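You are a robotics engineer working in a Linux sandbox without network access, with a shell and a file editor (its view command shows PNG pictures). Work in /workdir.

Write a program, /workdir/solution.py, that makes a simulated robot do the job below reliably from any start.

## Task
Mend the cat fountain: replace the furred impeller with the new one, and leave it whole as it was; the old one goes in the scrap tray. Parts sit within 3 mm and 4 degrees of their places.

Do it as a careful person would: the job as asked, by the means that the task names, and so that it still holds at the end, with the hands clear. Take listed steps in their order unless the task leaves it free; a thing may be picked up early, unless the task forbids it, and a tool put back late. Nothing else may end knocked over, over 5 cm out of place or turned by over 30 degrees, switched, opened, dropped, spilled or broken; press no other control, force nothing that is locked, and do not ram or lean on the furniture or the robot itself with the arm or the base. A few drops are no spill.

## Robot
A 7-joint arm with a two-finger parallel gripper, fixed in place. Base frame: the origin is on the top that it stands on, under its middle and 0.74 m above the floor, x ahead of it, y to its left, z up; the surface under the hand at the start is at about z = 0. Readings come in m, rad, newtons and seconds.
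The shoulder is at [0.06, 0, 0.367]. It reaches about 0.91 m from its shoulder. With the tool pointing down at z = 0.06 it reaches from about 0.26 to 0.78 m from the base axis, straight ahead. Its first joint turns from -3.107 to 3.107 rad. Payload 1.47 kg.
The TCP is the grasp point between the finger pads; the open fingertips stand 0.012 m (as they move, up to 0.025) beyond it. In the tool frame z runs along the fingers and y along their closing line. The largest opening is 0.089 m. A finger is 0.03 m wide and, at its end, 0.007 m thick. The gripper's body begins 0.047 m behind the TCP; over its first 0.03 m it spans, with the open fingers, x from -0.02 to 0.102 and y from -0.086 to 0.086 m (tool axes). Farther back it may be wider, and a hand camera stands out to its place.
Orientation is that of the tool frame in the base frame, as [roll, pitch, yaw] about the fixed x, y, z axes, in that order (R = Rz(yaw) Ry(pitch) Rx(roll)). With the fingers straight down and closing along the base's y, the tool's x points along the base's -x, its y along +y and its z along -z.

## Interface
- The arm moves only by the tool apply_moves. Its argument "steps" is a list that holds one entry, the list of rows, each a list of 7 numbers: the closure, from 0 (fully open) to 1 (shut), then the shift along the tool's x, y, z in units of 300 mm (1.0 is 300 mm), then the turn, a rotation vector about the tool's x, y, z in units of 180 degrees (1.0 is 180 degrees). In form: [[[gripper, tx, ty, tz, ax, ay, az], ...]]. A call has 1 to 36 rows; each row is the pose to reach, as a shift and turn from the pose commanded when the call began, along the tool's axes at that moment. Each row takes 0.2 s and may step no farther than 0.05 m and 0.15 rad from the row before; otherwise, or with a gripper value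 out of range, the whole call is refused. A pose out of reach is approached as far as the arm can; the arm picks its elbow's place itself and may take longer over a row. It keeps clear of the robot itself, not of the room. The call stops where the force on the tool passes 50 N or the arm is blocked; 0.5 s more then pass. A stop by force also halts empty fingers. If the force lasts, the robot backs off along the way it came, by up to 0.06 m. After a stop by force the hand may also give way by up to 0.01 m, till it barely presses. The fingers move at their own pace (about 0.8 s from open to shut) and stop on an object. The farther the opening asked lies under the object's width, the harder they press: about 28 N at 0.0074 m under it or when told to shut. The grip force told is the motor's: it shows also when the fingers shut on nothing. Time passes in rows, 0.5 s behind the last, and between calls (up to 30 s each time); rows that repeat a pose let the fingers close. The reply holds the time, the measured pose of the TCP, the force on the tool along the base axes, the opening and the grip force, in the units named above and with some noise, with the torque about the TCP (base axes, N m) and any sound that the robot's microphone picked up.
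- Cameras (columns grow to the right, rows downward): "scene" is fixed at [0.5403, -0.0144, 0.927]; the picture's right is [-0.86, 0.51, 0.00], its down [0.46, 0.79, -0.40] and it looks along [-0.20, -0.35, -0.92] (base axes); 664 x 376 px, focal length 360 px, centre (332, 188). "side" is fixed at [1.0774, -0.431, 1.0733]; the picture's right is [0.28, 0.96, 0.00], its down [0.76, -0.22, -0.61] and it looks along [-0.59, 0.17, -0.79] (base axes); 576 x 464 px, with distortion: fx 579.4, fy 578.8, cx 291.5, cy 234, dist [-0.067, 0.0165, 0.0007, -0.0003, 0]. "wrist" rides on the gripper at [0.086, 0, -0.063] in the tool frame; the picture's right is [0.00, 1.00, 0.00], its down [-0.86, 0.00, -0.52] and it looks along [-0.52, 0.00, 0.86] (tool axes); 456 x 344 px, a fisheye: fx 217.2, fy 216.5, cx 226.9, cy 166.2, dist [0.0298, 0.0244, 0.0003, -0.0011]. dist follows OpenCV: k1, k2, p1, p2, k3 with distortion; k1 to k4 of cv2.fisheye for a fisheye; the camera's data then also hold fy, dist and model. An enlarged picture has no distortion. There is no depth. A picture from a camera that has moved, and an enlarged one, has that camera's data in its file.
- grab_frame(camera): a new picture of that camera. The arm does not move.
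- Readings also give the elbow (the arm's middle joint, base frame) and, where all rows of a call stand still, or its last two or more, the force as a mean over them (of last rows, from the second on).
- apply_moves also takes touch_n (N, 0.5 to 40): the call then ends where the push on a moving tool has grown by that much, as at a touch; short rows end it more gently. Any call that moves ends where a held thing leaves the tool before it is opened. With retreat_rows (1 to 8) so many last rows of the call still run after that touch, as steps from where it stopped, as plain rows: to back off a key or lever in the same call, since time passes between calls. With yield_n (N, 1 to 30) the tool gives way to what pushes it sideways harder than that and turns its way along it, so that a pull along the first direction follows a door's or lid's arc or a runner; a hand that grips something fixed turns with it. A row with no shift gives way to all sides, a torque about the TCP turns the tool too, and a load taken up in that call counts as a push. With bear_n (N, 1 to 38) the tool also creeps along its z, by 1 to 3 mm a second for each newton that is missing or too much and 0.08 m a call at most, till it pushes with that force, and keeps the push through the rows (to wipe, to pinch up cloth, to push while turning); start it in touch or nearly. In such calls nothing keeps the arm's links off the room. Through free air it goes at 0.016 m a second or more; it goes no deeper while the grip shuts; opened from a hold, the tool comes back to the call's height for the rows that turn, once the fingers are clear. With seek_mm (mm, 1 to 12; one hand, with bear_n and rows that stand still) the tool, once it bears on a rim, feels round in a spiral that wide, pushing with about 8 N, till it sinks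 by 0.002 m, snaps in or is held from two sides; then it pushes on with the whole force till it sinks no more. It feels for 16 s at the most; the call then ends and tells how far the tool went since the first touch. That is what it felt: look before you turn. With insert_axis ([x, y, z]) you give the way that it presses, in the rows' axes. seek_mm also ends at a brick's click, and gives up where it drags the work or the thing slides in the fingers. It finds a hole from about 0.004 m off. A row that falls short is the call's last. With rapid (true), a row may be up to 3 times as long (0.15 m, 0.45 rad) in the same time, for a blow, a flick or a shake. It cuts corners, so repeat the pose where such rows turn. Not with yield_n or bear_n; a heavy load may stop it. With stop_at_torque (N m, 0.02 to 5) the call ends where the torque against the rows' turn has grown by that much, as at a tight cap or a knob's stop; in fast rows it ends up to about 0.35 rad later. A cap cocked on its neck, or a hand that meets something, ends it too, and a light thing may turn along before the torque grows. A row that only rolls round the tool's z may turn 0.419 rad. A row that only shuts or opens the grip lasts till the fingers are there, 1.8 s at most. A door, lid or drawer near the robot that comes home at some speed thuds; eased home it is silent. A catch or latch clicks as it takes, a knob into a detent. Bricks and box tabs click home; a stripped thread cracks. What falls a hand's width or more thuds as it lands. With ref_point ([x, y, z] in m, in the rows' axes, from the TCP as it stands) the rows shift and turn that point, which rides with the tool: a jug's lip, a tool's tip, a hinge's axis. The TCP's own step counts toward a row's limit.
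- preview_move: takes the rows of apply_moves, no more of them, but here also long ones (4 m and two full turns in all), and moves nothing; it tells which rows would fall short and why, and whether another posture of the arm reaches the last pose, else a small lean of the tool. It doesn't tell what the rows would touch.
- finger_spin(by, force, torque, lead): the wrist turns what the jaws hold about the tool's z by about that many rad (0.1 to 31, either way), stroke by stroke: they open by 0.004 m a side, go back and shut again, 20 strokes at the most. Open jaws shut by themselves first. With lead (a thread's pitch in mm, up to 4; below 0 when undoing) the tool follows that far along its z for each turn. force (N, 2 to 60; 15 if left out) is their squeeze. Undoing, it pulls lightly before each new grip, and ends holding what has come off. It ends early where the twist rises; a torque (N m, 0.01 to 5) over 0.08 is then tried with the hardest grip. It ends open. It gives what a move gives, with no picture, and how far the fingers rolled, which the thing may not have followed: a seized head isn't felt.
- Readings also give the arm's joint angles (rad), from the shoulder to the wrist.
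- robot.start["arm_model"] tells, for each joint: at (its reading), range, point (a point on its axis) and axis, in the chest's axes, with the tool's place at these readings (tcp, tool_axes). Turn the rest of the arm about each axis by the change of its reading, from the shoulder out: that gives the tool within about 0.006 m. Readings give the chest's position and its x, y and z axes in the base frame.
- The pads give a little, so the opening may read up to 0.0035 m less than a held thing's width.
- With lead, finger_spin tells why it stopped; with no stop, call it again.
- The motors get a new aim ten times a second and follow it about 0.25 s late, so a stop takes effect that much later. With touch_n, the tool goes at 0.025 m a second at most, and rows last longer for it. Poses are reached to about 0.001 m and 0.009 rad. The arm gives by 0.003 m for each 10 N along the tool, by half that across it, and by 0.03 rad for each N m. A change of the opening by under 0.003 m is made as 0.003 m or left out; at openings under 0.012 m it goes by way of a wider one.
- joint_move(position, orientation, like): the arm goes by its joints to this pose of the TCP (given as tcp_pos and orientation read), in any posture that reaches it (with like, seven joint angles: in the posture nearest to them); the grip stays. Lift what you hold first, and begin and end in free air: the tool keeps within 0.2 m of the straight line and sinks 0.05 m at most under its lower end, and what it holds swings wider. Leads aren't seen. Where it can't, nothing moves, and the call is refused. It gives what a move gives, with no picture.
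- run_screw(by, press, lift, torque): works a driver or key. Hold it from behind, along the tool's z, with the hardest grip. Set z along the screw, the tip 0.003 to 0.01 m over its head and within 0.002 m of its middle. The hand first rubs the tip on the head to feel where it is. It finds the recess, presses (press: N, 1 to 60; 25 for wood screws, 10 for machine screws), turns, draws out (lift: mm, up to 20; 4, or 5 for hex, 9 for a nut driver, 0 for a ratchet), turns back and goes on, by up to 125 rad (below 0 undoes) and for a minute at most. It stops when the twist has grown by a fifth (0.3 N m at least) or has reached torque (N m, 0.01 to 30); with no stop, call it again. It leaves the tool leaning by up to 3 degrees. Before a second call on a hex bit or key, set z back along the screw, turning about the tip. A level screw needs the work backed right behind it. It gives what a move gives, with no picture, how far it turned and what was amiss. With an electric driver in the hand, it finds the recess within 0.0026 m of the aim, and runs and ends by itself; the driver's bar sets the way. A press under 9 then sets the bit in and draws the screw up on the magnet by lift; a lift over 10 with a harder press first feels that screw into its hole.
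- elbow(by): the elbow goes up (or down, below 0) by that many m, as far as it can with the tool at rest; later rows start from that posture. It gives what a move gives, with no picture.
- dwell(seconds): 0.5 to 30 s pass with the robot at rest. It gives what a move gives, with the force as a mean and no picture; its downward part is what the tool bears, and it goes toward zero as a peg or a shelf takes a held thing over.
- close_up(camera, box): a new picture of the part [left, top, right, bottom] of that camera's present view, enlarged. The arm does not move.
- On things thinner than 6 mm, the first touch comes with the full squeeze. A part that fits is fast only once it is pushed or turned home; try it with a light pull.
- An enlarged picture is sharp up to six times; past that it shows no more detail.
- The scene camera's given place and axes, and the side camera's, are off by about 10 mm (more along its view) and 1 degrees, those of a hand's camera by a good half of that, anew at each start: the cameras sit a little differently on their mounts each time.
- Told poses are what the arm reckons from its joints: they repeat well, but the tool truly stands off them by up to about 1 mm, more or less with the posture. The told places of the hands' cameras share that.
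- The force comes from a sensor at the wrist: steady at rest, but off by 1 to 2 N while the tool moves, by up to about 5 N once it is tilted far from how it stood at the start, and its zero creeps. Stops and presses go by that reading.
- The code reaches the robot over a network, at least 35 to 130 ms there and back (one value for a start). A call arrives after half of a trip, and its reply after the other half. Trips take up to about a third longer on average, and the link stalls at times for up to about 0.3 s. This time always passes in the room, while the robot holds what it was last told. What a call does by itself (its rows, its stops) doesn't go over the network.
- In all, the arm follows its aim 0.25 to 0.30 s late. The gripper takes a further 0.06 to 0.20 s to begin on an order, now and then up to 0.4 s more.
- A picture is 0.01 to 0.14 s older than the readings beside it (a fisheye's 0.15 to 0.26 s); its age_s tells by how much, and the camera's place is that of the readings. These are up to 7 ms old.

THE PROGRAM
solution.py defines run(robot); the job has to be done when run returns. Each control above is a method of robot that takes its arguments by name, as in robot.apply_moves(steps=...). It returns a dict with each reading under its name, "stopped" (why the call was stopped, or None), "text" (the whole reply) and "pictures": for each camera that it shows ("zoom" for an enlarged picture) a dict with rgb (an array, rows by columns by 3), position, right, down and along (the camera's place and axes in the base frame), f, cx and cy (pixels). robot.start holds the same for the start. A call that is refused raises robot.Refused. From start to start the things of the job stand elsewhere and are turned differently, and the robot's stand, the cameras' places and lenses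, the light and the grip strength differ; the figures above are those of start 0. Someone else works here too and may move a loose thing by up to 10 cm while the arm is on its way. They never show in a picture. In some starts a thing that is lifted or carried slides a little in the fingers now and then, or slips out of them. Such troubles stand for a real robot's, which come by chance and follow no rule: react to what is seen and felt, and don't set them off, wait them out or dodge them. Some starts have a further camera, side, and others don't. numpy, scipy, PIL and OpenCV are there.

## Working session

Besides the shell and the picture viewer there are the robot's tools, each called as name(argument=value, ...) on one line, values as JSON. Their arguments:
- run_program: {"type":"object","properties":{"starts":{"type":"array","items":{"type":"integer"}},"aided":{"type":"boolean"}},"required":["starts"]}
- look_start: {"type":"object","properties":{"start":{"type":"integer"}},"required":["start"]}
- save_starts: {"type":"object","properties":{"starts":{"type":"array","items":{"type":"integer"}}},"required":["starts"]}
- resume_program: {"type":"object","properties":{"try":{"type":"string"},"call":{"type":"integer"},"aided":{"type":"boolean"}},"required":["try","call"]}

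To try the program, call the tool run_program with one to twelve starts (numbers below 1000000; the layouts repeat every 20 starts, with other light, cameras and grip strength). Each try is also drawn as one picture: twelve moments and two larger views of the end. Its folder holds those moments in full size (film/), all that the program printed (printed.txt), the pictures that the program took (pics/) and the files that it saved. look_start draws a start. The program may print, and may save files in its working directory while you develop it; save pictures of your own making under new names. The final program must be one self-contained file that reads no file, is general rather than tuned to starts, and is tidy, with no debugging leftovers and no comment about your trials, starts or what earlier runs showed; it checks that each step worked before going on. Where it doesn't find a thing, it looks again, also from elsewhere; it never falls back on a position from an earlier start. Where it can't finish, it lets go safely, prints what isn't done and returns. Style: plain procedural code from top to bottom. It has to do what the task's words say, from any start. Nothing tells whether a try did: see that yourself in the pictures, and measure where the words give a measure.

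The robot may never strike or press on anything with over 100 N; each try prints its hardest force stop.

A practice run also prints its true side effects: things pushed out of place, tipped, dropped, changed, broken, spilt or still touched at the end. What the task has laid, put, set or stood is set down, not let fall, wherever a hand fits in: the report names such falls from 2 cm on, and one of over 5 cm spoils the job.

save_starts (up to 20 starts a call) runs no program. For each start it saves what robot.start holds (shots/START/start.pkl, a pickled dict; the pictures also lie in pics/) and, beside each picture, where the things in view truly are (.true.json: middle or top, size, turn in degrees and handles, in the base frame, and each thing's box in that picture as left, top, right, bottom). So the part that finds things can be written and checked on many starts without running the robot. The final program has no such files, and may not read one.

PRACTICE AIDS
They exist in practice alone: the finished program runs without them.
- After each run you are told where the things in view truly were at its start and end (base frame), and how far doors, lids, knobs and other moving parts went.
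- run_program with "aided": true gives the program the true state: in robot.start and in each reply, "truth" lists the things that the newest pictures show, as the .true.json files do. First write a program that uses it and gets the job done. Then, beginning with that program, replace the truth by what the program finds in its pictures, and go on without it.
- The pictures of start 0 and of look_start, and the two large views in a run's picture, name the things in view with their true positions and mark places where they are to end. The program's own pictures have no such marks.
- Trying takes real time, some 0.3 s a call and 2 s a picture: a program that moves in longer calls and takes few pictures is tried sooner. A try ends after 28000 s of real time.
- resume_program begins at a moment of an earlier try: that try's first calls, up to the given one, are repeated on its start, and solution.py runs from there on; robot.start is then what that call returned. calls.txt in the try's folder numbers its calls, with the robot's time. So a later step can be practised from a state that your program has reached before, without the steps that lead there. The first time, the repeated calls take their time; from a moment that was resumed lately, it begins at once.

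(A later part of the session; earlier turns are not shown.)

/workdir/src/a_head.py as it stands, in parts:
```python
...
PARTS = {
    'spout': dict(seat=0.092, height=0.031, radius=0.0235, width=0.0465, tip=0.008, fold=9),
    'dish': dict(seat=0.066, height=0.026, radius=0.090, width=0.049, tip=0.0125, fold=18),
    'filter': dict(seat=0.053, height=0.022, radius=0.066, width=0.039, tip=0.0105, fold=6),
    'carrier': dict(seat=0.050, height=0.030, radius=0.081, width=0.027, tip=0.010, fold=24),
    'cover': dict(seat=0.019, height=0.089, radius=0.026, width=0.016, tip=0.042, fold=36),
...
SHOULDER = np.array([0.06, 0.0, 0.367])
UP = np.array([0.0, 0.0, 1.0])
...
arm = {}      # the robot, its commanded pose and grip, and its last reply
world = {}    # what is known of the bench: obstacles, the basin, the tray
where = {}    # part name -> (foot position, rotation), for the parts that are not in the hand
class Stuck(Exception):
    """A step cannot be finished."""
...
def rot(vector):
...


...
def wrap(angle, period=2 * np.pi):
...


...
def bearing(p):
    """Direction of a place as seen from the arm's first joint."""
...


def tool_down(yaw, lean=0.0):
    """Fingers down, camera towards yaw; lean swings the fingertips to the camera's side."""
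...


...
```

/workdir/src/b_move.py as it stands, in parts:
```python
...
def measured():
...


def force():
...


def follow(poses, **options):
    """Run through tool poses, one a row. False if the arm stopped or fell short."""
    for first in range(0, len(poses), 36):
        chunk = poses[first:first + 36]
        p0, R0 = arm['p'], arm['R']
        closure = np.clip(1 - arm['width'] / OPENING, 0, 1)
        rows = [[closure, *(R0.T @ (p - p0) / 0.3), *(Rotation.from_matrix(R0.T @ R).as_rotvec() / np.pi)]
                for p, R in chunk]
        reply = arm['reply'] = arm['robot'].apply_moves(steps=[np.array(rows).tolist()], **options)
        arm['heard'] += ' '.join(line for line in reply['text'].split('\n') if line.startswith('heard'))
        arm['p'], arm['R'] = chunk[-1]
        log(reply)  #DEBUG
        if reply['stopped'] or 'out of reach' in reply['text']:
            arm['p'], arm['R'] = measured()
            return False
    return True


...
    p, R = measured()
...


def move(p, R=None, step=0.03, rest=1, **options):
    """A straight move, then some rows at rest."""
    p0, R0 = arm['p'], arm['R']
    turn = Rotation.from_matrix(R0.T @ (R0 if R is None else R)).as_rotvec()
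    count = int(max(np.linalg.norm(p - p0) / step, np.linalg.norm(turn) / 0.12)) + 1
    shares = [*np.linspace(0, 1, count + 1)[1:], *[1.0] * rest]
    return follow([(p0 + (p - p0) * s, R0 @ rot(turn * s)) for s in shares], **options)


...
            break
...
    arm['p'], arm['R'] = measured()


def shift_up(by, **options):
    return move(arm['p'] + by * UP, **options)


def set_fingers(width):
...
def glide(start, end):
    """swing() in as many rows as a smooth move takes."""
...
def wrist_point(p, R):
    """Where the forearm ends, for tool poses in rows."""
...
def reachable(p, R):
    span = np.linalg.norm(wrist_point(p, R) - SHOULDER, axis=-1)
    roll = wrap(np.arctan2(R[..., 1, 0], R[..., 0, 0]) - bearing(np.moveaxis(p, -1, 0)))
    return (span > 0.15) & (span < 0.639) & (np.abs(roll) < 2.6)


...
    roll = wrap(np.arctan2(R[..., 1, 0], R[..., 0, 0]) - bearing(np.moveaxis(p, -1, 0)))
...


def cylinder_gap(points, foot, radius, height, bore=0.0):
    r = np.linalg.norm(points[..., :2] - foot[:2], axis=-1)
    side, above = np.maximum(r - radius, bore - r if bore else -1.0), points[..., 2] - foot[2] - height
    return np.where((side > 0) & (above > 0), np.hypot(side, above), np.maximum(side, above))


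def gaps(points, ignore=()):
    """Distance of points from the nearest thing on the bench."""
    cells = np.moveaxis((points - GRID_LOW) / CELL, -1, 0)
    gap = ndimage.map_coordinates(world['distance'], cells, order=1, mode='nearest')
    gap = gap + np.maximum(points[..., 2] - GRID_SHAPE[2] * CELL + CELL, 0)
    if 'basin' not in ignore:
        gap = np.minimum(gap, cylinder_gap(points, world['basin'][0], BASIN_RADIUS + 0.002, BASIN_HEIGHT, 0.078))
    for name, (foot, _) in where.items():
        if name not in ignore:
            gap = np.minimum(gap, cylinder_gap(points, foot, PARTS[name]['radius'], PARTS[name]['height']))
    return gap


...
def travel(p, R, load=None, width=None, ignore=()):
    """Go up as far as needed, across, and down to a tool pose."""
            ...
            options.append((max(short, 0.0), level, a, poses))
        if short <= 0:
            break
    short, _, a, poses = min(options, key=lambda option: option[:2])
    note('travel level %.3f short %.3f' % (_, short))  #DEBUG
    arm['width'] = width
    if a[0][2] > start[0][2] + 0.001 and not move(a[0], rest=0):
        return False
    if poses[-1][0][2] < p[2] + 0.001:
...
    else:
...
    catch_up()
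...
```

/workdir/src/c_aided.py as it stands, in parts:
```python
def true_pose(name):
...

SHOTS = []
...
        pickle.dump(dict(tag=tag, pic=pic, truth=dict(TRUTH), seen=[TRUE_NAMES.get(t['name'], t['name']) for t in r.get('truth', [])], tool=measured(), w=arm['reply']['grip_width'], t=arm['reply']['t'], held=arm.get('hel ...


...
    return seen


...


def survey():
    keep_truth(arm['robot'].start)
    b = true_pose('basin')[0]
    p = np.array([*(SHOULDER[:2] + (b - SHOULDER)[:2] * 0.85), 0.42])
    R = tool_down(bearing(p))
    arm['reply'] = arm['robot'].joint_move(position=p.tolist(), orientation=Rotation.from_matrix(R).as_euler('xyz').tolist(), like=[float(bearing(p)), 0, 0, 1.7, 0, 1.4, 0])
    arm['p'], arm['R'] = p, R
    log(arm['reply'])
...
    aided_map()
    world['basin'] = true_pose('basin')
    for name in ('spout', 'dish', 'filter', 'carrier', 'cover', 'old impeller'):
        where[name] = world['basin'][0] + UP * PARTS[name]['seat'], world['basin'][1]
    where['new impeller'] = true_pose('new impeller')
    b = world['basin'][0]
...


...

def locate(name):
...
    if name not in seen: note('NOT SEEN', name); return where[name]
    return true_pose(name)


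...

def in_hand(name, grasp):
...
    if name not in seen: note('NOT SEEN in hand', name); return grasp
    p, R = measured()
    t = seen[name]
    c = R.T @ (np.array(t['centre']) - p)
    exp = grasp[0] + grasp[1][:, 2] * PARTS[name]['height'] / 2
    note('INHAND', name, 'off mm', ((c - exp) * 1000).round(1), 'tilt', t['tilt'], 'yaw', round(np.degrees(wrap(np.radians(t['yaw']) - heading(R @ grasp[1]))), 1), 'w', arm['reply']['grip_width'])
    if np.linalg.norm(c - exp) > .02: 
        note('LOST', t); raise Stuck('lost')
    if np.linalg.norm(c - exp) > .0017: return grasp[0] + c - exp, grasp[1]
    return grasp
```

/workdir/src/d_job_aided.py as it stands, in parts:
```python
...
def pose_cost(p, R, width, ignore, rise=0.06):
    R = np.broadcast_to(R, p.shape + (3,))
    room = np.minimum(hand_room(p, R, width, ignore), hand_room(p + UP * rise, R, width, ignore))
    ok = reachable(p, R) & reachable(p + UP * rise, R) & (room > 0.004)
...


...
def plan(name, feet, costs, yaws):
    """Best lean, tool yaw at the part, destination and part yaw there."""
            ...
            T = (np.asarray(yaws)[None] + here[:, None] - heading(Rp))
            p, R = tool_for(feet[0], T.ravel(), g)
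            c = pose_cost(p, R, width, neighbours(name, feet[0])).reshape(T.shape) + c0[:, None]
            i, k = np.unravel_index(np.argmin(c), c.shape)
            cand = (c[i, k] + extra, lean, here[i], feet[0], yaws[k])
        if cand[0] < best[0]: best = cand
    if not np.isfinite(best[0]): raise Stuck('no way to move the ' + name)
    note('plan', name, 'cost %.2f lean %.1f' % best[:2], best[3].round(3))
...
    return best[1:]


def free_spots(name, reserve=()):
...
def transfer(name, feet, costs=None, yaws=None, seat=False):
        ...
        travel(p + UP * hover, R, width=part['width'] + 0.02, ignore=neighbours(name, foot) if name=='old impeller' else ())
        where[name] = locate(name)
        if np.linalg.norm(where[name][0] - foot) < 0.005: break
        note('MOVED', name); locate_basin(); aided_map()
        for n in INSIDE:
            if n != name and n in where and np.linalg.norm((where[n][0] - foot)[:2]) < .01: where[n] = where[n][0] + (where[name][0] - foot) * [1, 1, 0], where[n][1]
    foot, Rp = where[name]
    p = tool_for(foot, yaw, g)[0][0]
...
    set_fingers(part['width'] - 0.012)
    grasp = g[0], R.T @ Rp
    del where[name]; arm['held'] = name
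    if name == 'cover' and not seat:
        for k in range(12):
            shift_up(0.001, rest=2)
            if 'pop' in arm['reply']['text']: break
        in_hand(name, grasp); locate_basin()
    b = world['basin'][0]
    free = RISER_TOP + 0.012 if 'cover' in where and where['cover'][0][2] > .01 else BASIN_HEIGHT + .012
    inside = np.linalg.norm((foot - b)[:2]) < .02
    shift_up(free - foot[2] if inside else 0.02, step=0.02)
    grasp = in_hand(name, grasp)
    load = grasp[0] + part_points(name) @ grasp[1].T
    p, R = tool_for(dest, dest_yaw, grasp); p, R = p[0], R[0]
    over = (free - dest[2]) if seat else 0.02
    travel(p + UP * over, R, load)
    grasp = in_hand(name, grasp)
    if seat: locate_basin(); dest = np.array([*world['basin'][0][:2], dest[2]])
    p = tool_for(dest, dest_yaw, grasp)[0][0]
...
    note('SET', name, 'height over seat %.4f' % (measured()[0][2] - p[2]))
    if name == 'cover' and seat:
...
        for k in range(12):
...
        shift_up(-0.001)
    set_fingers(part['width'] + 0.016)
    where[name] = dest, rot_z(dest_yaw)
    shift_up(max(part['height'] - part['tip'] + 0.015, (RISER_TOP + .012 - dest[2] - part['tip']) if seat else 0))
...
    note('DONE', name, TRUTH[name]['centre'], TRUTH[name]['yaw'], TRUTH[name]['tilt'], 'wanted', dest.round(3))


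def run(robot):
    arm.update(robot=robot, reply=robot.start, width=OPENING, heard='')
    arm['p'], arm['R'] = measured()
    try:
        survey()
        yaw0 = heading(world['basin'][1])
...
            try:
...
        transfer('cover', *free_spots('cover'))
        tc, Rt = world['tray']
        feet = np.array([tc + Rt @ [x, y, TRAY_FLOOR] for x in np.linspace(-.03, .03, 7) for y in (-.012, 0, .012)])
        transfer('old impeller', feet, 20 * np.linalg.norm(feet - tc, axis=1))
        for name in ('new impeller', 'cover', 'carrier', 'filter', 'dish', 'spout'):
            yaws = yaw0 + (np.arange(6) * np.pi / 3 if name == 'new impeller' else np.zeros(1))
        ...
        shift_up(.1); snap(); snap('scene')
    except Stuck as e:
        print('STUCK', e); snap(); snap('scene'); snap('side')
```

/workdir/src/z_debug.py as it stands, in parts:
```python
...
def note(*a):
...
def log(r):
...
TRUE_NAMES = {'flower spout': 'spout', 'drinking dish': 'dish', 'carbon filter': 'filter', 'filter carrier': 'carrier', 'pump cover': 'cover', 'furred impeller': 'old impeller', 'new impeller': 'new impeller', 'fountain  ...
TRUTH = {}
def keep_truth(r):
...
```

```bash
cd /workdir/src; python3 - <<'E'
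s=open('b_move.py').read()
a=s.index("        if reply['stopped'] or 'out of reach'"); b=s.index("def move(")
s=s[:a]+'''        if reply['stopped'] or 'out of reach' in reply['text']:
            arm['p'], arm['R'] = measured()
            return False
    return True


def catch_up():
    """In free air the arm stands where it was sent, so its readings correct the record of that."""
    p, R = measured()
    arm['p'] = arm['p'] + 0.6 * (p - arm['p'])
    arm['R'] = arm['R'] @ rot(0.6 * Rotation.from_matrix(arm['R'].T @ R).as_rotvec())


'''+s[b:]
s=s.replace('''def shift_up(''','''def settle(p, R):
    """Move to a pose close by, and correct until the readings agree with it."""
    for _ in range(4):
        at, R_at = measured()
        if np.linalg.norm(p - at) < 0.0005 and Rotation.from_matrix(R_at.T @ R).magnitude() < 0.007:
            break
        arm['p'], arm['R'] = at, R_at
        move(p, R, step=0.01, rest=2)
    arm['p'], arm['R'] = measured()


def shift_up(''')
s=s.replace('''def cylinder_gap(''','''def awkwardness(p, R):
    """Grows as the wrist nears its stop, and as the tool lines up with the forearm (the arm wavers there)."""
    to_wrist = wrist_point(p, R) - SHOULDER
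    span = np.linalg.norm(to_wrist, axis=-1)
    bend = np.arccos(np.clip((span ** 2 + 0.3512 ** 2 - 0.2977 ** 2) / (2 * span * 0.3512), -1, 1))
    dip = np.arcsin(-to_wrist[..., 2] / span) + bend + 0.2226
    out = to_wrist * [1, 1, 0] / np.linalg.norm(to_wrist[..., :2], axis=-1, keepdims=True)
    forearm = out * np.cos(dip)[..., None] - UP * np.sin(dip)[..., None]
    kink = np.arccos(np.clip(np.sum(forearm * R[..., 2], axis=-1), -1, 1))
    roll = wrap(np.arctan2(R[..., 1, 0], R[..., 0, 0]) - bearing(np.moveaxis(p, -1, 0)))
    return 0.1 * roll ** 2 + 6 * np.maximum(0.35 - kink, 0)


def cylinder_gap(''')
s=s.replace('''    if poses[-1][0][2] < p[2] + 0.001:
        return follow(poses + poses[-1:])
    return follow(poses) and move(p)
''','''    if poses[-1][0][2] < p[2] + 0.001:
        arrived = follow(poses + poses[-1:] * 2)
    else:
        arrived = follow(poses) and move(p, rest=2)
    catch_up()
    return arrived
''')
open('b_move.py','w').write(s)

s=open('c_aided.py').read()
s=s.replace('''def snap(cam='wrist'):
    return keep_truth(arm['robot'].grab_frame(camera=cam))
''','''SHOTS = []
def store(r, tag, key, **kw):
    import pickle
    pic = dict(r['pictures'][key]); pic['rgb'] = cv2.imencode('.png', pic['rgb'])[1]
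    with open('shots.pkl', 'ab') as f:
        pickle.dump(dict(tag=tag, pic=pic, truth=dict(TRUTH), seen=[TRUE_NAMES.get(t['name'], t['name']) for t in r.get('truth', [])], tool=measured(), w=arm['reply']['grip_width'], t=arm['reply']['t'], held=arm.get('held'), **kw), f)


def snap(cam='wrist', tag='', name=None):
    r = arm['robot'].grab_frame(camera=cam)
    seen = keep_truth(r)
    store(r, tag, cam, name=name)
    if name in seen and name in PARTS and PARTS[name]['radius'] < .05:
        pic = r['pictures'][cam]
        d = np.array(seen[name]['centre']) - pic['position'] - (UP * .02 if name == 'cover' else 0)
        c = np.array([pic['right'], pic['down'], pic['along']]) @ d
        th = np.arctan2(np.hypot(c[0], c[1]), c[2]); k = 217 * th * (1 + .03 * th * th) / np.hypot(c[0], c[1])
        u, v = 226.9 + k * c[0], 166.2 + k * c[1]; h = 217 * (PARTS[name]['radius'] + (.025 if name == 'cover' else .016)) / np.linalg.norm(d)
        store(arm['robot'].close_up(camera='wrist', box=[float(max(0, u - h)), float(max(0, v - h)), float(min(456, u + h)), float(min(344, v + h))]), tag, 'zoom', name=name)
    return seen


def polar(r, a, z):
    return np.array([SHOULDER[0] + r * np.cos(a), r * np.sin(a), z])
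''')
s=s.replace("    snap(); snap('scene'); snap('side')\n","""    snap('scene', 'survey'); snap('side', 'survey'); a = bearing(b)
    for r, da, lean in ((.55, -.42, .4), (.55, 0, .4), (.55, .42, .4), (.3, .8, .3), (.3, 0, .3), (.3, -.8, .3)):
        follow(glide((arm['p'], arm['R']), (polar(r, a + da, .42), tool_down(a + da, lean)))); follow([(arm['p'], arm['R'])]*2); snap(tag='survey')
    follow(glide((arm['p'], arm['R']), (b + UP * .42, tool_down(a))))
""")
s=s.replace("    where['new impeller'] = true_pose('new impeller')\n","""    where['new impeller'] = true_pose('new impeller')
    b = world['basin'][0]
    for da, z in ((-1.5, .24), (0, .28), (1.5, .24), (0, .18)):
        travel(b + UP * z, tool_down(a + da)); snap(tag='calib')
""")
s=s.replace("def locate(name):\n    seen = snap()","def locate(name):\n    seen = snap(tag='locate', name=name)")
s=s.replace("def in_hand(name, grasp):\n    seen = snap()","def in_hand(name, grasp):\n    seen = snap(tag='hand', name=name)")
s=s.replace("    snap(); world['basin']","    world['basin']")
open('c_aided.py','w').write(s)

s=open('d_job_aided.py').read()
s=s.replace("""    roll = wrap(np.arctan2(R[..., 1, 0], R[..., 0, 0]) - bearing(np.moveaxis(p, -1, 0)))
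    return np.where(ok, 100 * np.maximum(0.025 - room, 0) + 0.1 * roll ** 2, np.inf)""","""    return np.where(ok, 100 * np.maximum(0.025 - room, 0) + awkwardness(p, R), np.inf)""")
s=s.replace("    return best[1:]\n","    arm['cost'] = best[0]\n    return best[1:]\n")
s=s.replace("""    move(p + UP * hover, rest=0); 
    if not move(p, touch_n=5): raise Stuck('touched ' + name)
""","""    settle(p + UP * hover, R)
    if not move(p + UP * .002, touch_n=5): raise Stuck('touched ' + name)
    settle(p, R)
    g = R.T @ (foot - measured()[0]) * [1, 0, 1], g[1]
""")
s=s.replace("""    move(p + UP * over)
    move(p - UP * 0.006, touch_n=4)
""","""    settle(p + UP * over, R)
    if move(p + UP * .005, touch_n=4, step=.004 if seat else .03, rest=0): move(p - UP * 0.006, touch_n=2.5, step=.0012)
""")
a=s.index("        for k in range(12):\n            shift_up(-0.001"); b=s.index("    set_fingers(part['width'] + 0.016)")
s=s[:a]+"""        for n in (8, 15, 25, 35):
            follow([(arm['p'], arm['R'])] * 6, bear_n=n); arm['p'], arm['R'] = measured()
        for k in range(12):
            shift_up(max(0.001, force()[2] * .0002), rest=2)
            if force()[2] < -2.5: break
        shift_up(-0.001)
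"""+s[b:]
s=s.replace("    snap(); arm['held'] = None","    move(arm['p'], rest=1); arm['held'] = None; snap(tag='done', name=name)")
a=s.index("        feet, costs = free_spots('dish')"); b=s.index("        transfer('cover', *free")
s=s[:a]+"""        res = []; spots = {}
        for name in ('dish', 'carrier', 'filter'):
            try:
                spot = plan(name, *free_spots(name, res), None)[2]
                if name == 'dish' or arm['cost'] < 1.6: res.append((spot, PARTS[name]['radius'])); spots[name] = spot
            except Stuck: pass
        note('SPOTS', list(spots))
        transfer('spout', *free_spots('spout', res))
        transfer('dish', spots['dish'][None])
        if 'filter' not in spots and 'carrier' in spots: spots['filter'] = spots.pop('carrier')
        transfer('filter', spots.get('filter', where['dish'][0] + UP * .026)[None])
        transfer('carrier', spots.get('carrier', where['filter'][0] + UP * .022 if 'filter' not in spots else where['dish'][0] + UP * .026)[None])
"""+s[b:]
s=s.replace("        print('STUCK', e); snap(); snap('scene'); snap('side')","        print('STUCK', e); snap(); snap('scene'); snap('side')")
open('d_job_aided.py','w').write(s)
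E
cat a_head.py b_move.py c_aided.py d_job_aided.py z_debug.py > ../solution.py
cat > ../rep.sh <<'E'
#!/bin/bash
# brief report of aided runs
for d in "$@"; do echo "== $d"; grep -E "CHANGED|MOVED|LOST|NOT SEEN|SPOTS|heard|out of reach|stops so far" $d/log.txt | sed -E 's/ q \[[^]]*\]//' | cut -c1-170 | head -12
python3 - $d <<'P'
import sys,re
for l in open(sys.argv[1]+'/log.txt'):
    m=re.search(r'INHAND (.*) off mm \[(.*)\] tilt (\S+) yaw (\S+)',l)
    if m and (max(abs(float(v)) for v in m[2].split())>1.6 or float(m[3])>1 or abs(float(m[4]))>1.5): print(l.strip())
    m=re.search(r'over seat (\S+)',l)
    if m and abs(float(m[1]))>.0015: print(l.strip())
    m=re.search(r'plan (.*) cost (\S+) lean (\S+)',l)
    if m and float(m[2])>2: print(l.strip())
P
done
E
chmod +x ../rep.sh
```

```text
(no output)
```

run_program(starts=[21,26,27,34], aided=true)

```text
start 21: the program ran to its end; ended at 449 s after 378 calls; force stops 0; side effects: none; picture: runs/010_start21/film.png
truly, at the start (base frame, m): fountain basin middle [0.462, -0.353, 0.036], turned 130.0 degrees; new impeller middle [0.581, -0.535, 0.014], turned 120.0 degrees; drinking dish middle [0.462, -0.353, 0.079], turned 130.0 degrees; flower spout middle [0.462, -0.353, 0.108], turned 130.0 degrees; scrap tray inside top [0.191, -0.219, 0.004], turned -45.0 degrees; cat fountain leaflet middle [0.187, -0.553, 0.133], turned 133.0 degrees; scrap tray middle [0.191, -0.219, 0.011], turned 135.0 degrees; jade cutting middle [0.375, -0.149, 0.094], turned -27.0 degrees; cedar ring middle [0.021, -0.332, 0.008], turned -136.0 degrees
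truly, at the end (base frame, m): fountain basin middle [0.458, -0.353, 0.036], turned 130.0 degrees; drinking dish middle [0.457, -0.354, 0.079], turned 130.0 degrees; flower spout middle [0.513, -0.179, 0.019], turned -139.0 degrees; pump cover middle [0.458, -0.353, 0.064], turned 130.0 degrees; furred impeller middle [0.191, -0.219, 0.018], turned 40.0 degrees; scrap tray inside top [0.191, -0.219, 0.004], turned -45.0 degrees; jade cutting middle [0.375, -0.149, 0.094], turned -27.0 degrees; scrap tray middle [0.191, -0.219, 0.011], turned 135.0 degrees
STUCK lost

start 26: the program ran to its end; ended at 364 s after 314 calls; force stops 0; side effects: none; picture: runs/010_start26/film.png
truly, at the start (base frame, m): fountain basin middle [0.443, -0.317, 0.036], turned 147.0 degrees; new impeller middle [0.613, -0.142, 0.014], turned 110.0 degrees; drinking dish middle [0.443, -0.317, 0.079], turned 147.0 degrees; flower spout middle [0.443, -0.317, 0.108], turned 147.0 degrees; scrap tray inside top [0.191, -0.078, 0.004], turned -45.0 degrees; jade cutting middle [0.375, -0.007, 0.094], turned -27.0 degrees; scrap tray middle [0.191, -0.078, 0.011], turned 135.0 degrees; cat fountain leaflet middle [0.267, -0.481, 0.133], turned 133.0 degrees; cedar ring middle [0.021, -0.191, 0.008], turned -136.0 degrees
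truly, at the end (base frame, m): fountain basin middle [0.439, -0.314, 0.036], turned 147.0 degrees; filter carrier middle [0.439, -0.315, 0.065], turned 147.0 degrees; carbon filter middle [0.487, -0.205, 0.055], turned 154.0 degrees; drinking dish middle [0.65, -0.31, 0.013], turned 168.0 degrees; flower spout middle [0.26, -0.19, 0.016], turned 151.0 degrees; pump cover middle [0.439, -0.314, 0.064], turned 147.0 degrees; furred impeller middle [0.191, -0.077, 0.018], turned 140.0 degrees; scrap tray inside top [0.191, -0.078, 0.004], turned -45.0 degrees; cat fountain leaflet middle [0.267, -0.481, 0.133], turned 133.0 degrees; jade cutting middle [0.375, -0.007, 0.094], turned -27.0 degrees; scrap tray middle [0.191, -0.078, 0.011], turned 135.0 degrees
STUCK lost

start 27: the program ran to its end; ended at 245 s after 211 calls; force stops 0; side effects: none; picture: runs/010_start27/film.png
truly, at the start (base frame, m): fountain basin middle [0.363, 0.381, 0.036], turned -146.0 degrees; new impeller middle [0.414, 0.701, 0.014], turned -163.0 degrees; drinking dish middle [0.363, 0.381, 0.079], turned -146.0 degrees; flower spout middle [0.363, 0.381, 0.108], turned -146.0 degrees; scrap tray inside top [0.184, 0.156, 0.004], turned 45.0 degrees; jade cutting middle [0.114, 0.339, 0.094], turned 62.0 degrees; scrap tray middle [0.184, 0.156, 0.011], turned -135.0 degrees
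truly, at the end (base frame, m): fountain basin middle [0.362, 0.381, 0.036], turned -146.0 degrees; new impeller middle [0.414, 0.701, 0.014], turned -163.0 degrees; filter carrier middle [0.309, 0.569, 0.015], turned -136.0 degrees; carbon filter middle [0.48, 0.6, 0.011], turned -106.0 degrees; drinking dish middle [0.56, 0.441, 0.013], turned -156.0 degrees; flower spout middle [0.17, 0.51, 0.016], turned -111.0 degrees; pump cover middle [0.38, 0.21, 0.045], turned -156.0 degrees; furred impeller middle [0.191, 0.163, 0.018], turned 4.0 degrees; scrap tray inside top [0.184, 0.156, 0.004], turned 45.0 degrees; jade cutting middle [0.114, 0.339, 0.094], turned 62.0 degrees
STUCK touched new impeller

start 34: the program ran to its end; ended at 493 s after 380 calls; force stops 0; side effects: none; picture: runs/010_start34/film.png
truly, at the start (base frame, m): fountain basin middle [0.343, 0.352, 0.036], turned 111.0 degrees; new impeller middle [0.156, 0.472, 0.014], turned -159.0 degrees; drinking dish middle [0.343, 0.352, 0.079], turned 111.0 degrees; flower spout middle [0.343, 0.352, 0.108], turned 111.0 degrees; scrap tray inside top [0.18, 0.66, 0.004], turned -90.0 degrees; cat fountain leaflet middle [-0.003, 0.442, 0.133], turned 93.0 degrees; jade cutting middle [0.36, 0.58, 0.094], turned -73.0 degrees
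truly, at the end (base frame, m): fountain basin middle [0.341, 0.35, 0.036], turned 111.0 degrees; new impeller middle [0.342, 0.35, 0.028], turned 166.0 degrees; drinking dish middle [0.341, 0.35, 0.079], turned 111.0 degrees; flower spout middle [0.341, 0.35, 0.108], turned 111.0 degrees; furred impeller middle [0.181, 0.66, 0.018], turned -120.0 degrees; scrap tray inside top [0.18, 0.66, 0.004], turned -90.0 degrees; jade cutting middle [0.36, 0.58, 0.094], turned -73.0 degrees; cat fountain leaflet middle [-0.003, 0.442, 0.133], turned 93.0 degrees; scrap tray middle [0.18, 0.66, 0.011], turned 90.0 degrees
```

```bash
cd /workdir; ./rep.sh $(ls -d runs/010*)
```

```text
== runs/010_start21
[39.1] SPOTS ['dish', 'carrier', 'filter']
   CHANGED 70.6 spout [0.559, -0.22, 0.036] -150.0 -> [0.56, -0.221, 0.016] -150.0 0
   CHANGED 104.5 dish [0.669, -0.342, 0.032] 149.0 -> [0.67, -0.341, 0.013] 150.0 0
   CHANGED 134.6 filter [0.279, -0.37, 0.031] 130.0 -> [0.28, -0.371, 0.011] 130.0 0
   CHANGED 165.3 carrier [0.458, -0.55, 0.035] 110.0 -> [0.459, -0.551, 0.015] 110.0 0
   . 187.8 [0.4624, -0.3536, 0.088] F [-0.72, 0.09, -0.34] w 0.0155 28.1  heard: pop
   CHANGED 203.8 cover [0.569, -0.461, 0.064] 130.0 -> [0.569, -0.46, 0.045] 130.0 0
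   CHANGED 236.0 old impeller [0.191, -0.219, 0.036] 40.0 -> [0.191, -0.219, 0.018] 40.0 0
   CHANGED 273.0 new impeller [0.464, -0.354, 0.098] 69.0 -> [0.461, -0.354, 0.028] 63.0 0
   . 304.9 [0.462, -0.3541, 0.0866] F [-9.08, 6.21, 23.37] w 0.0155 27.5  heard: snap
   CHANGED 321.8 basin [0.461, -0.354, 0.036] 130.0 -> [0.458, -0.353, 0.036] 130.0 0
   CHANGED 321.8 new impeller [0.461, -0.354, 0.028] 63.0 -> [0.458, -0.354, 0.028] 63.0 0
[203.8] plan old impeller cost 2.97 lean 0.0 [ 0.191 -0.219  0.004]
[236.0] plan new impeller cost 3.06 lean 0.2 [ 0.461 -0.353  0.014]
[269.5] SET new impeller height over seat 0.0120
[299.6] SET cover height over seat 0.0021
[449.0] INHAND spout off mm [ -9.2 -62.4  16.8] tilt 65 yaw 10.9 w 0.0344
== runs/010_start26
[39.6] SPOTS ['dish', 'carrier', 'filter']
   CHANGED 66.2 spout [0.26, -0.19, 0.034] 151.0 -> [0.26, -0.19, 0.016] 151.0 0
   CHANGED 97.7 dish [0.649, -0.31, 0.032] 168.0 -> [0.65, -0.31, 0.013] 168.0 0
   CHANGED 128.9 filter [0.509, -0.14, 0.03] 167.0 -> [0.51, -0.14, 0.011] 168.0 0
   CHANGED 159.5 carrier [0.558, -0.49, 0.035] 147.0 -> [0.559, -0.49, 0.015] 147.0 0
   . 175.7 [0.4446, -0.319, 0.0896] F [0.26, 0.19, -0.36] w 0.0161 27.6  heard: pop
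   CHANGED 193.0 cover [0.359, -0.18, 0.06] 151.0 -> [0.36, -0.18, 0.045] 151.0 0
   CHANGED 220.2 old impeller [0.192, -0.077, 0.037] 140.0 -> [0.191, -0.077, 0.018] 140.0 0
   CHANGED 255.9 new impeller [0.441, -0.317, 0.098] 87.0 -> [0.442, -0.317, 0.028] 87.0 0
   . 285.6 [0.4436, -0.3179, 0.0875] F [-3.23, 2.39, 14.13] w 0.0156 27.8  heard: snap
   CHANGED 302.9 basin [0.442, -0.317, 0.036] 147.0 -> [0.439, -0.314, 0.036] 147.0 0
   CHANGED 302.9 new impeller [0.442, -0.317, 0.028] 87.0 -> [0.439, -0.315, 0.028] 87.0 0
[181.4] INHAND cover off mm [-0.3  0.2  4.7] tilt 0 yaw 4.0 w 0.0156
[193.0] plan old impeller cost 5.74 lean -0.3 [ 0.191 -0.078  0.004]
[282.0] SET cover height over seat 0.0019
[363.4] INHAND filter off mm [-31.  -98.5  70.4] tilt 47 yaw 8.0 w 0.0268
== runs/010_start27
[40.1] SPOTS ['dish', 'carrier', 'filter']
   CHANGED 69.1 spout [0.17, 0.51, 0.037] -110.0 -> [0.17, 0.51, 0.016] -111.0 0
   CHANGED 99.3 dish [0.56, 0.44, 0.033] -156.0 -> [0.56, 0.441, 0.013] -156.0 0
   CHANGED 132.5 filter [0.48, 0.599, 0.03] -107.0 -> [0.48, 0.6, 0.011] -106.0 0
   CHANGED 168.2 carrier [0.31, 0.57, 0.035] -137.0 -> [0.309, 0.569, 0.015] -136.0 0
   . 186.8 [0.3626, 0.3812, 0.0881] F [0.88, -0.24, 1.49] w 0.016 28.1  heard: pop
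   CHANGED 199.6 cover [0.38, 0.21, 0.064] -156.0 -> [0.38, 0.21, 0.045] -156.0 0
   CHANGED 235.6 old impeller [0.191, 0.163, 0.033] 5.0 -> [0.191, 0.163, 0.018] 4.0 0
   . 240.4 [0.3648, 0.5709, 0.1392] F [0.6, 0.2, -0.6] w 0.042 0.1  out of reach, approached as far as the arm can: row 14 (row 14: the arm is stretched; short by 0.028 m
   . 241.3 [0.3651, 0.5711, 0.1395] F [0.6, 0.0, 0.0] w 0.042 0.1  out of reach, approached as far as the arm can: row 1 (row 1: the arm is stretched; short by 0.009 m an
   . 242.1 [0.3661, 0.5717, 0.1384] F [0.7, -0.2, -0.1] w 0.042 0.1  out of reach, approached as far as the arm can: row 1 (row 1: the arm is stretched; short by 0.008 m 
   . 242.9 [0.3669, 0.572, 0.1375] F [0.8, -0.3, 0.3] w 0.042 0.1  out of reach, approached as far as the arm can: row 1 (row 1: the arm is stretched; short by 0.009 m an
[52.6] INHAND spout off mm [ 0.2 -0.3  1.9] tilt 0 yaw -0.1 w 0.0461
[199.6] plan old impeller cost 4.96 lean 0.4 [0.191 0.163 0.004]
[227.8] INHAND old impeller off mm [-0.8 -0.5  3.3] tilt 1 yaw 11.0 w 0.0213
[235.6] plan new impeller cost 3.26 lean 0.4 [0.362 0.381 0.014]
== runs/010_start34
[43.5] SPOTS ['dish', 'carrier']
   CHANGED 86.0 spout [0.18, 0.55, 0.035] -170.0 -> [0.181, 0.55, 0.016] -170.0 0
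   CHANGED 117.0 dish [0.42, 0.16, 0.033] 81.0 -> [0.42, 0.16, 0.013] 81.0 0
   CHANGED 148.4 filter [0.439, -0.04, 0.032] 61.0 -> [0.439, -0.04, 0.011] 61.0 0
   CHANGED 181.5 carrier [0.419, 0.16, 0.061] 81.0 -> [0.42, 0.16, 0.041] 81.0 0
   . 198.2 [0.3437, 0.352, 0.0885] F [-0.46, -0.52, 0.05] w 0.0161 26.0  heard: pop
   CHANGED 217.0 cover [0.18, 0.389, 0.064] 141.0 -> [0.18, 0.39, 0.045] 141.0 0
   CHANGED 251.2 old impeller [0.179, 0.658, 0.038] -120.0 -> [0.181, 0.66, 0.018] -120.0 0
   CHANGED 291.3 new impeller [0.344, 0.352, 0.096] 170.0 -> [0.343, 0.351, 0.03] 165.0 8
   . 326.2 [0.3428, 0.3517, 0.0864] F [-6.64, -9.71, 23.96] w 0.0161 26.3  heard: snap
   CHANGED 341.9 basin [0.343, 0.352, 0.036] 111.0 -> [0.341, 0.35, 0.036] 111.0 0
   CHANGED 341.9 new impeller [0.343, 0.351, 0.03] 165.0 -> [0.342, 0.35, 0.028] 166.0 0
[287.3] SET new impeller height over seat 0.0130
[320.6] SET cover height over seat 0.0020
```

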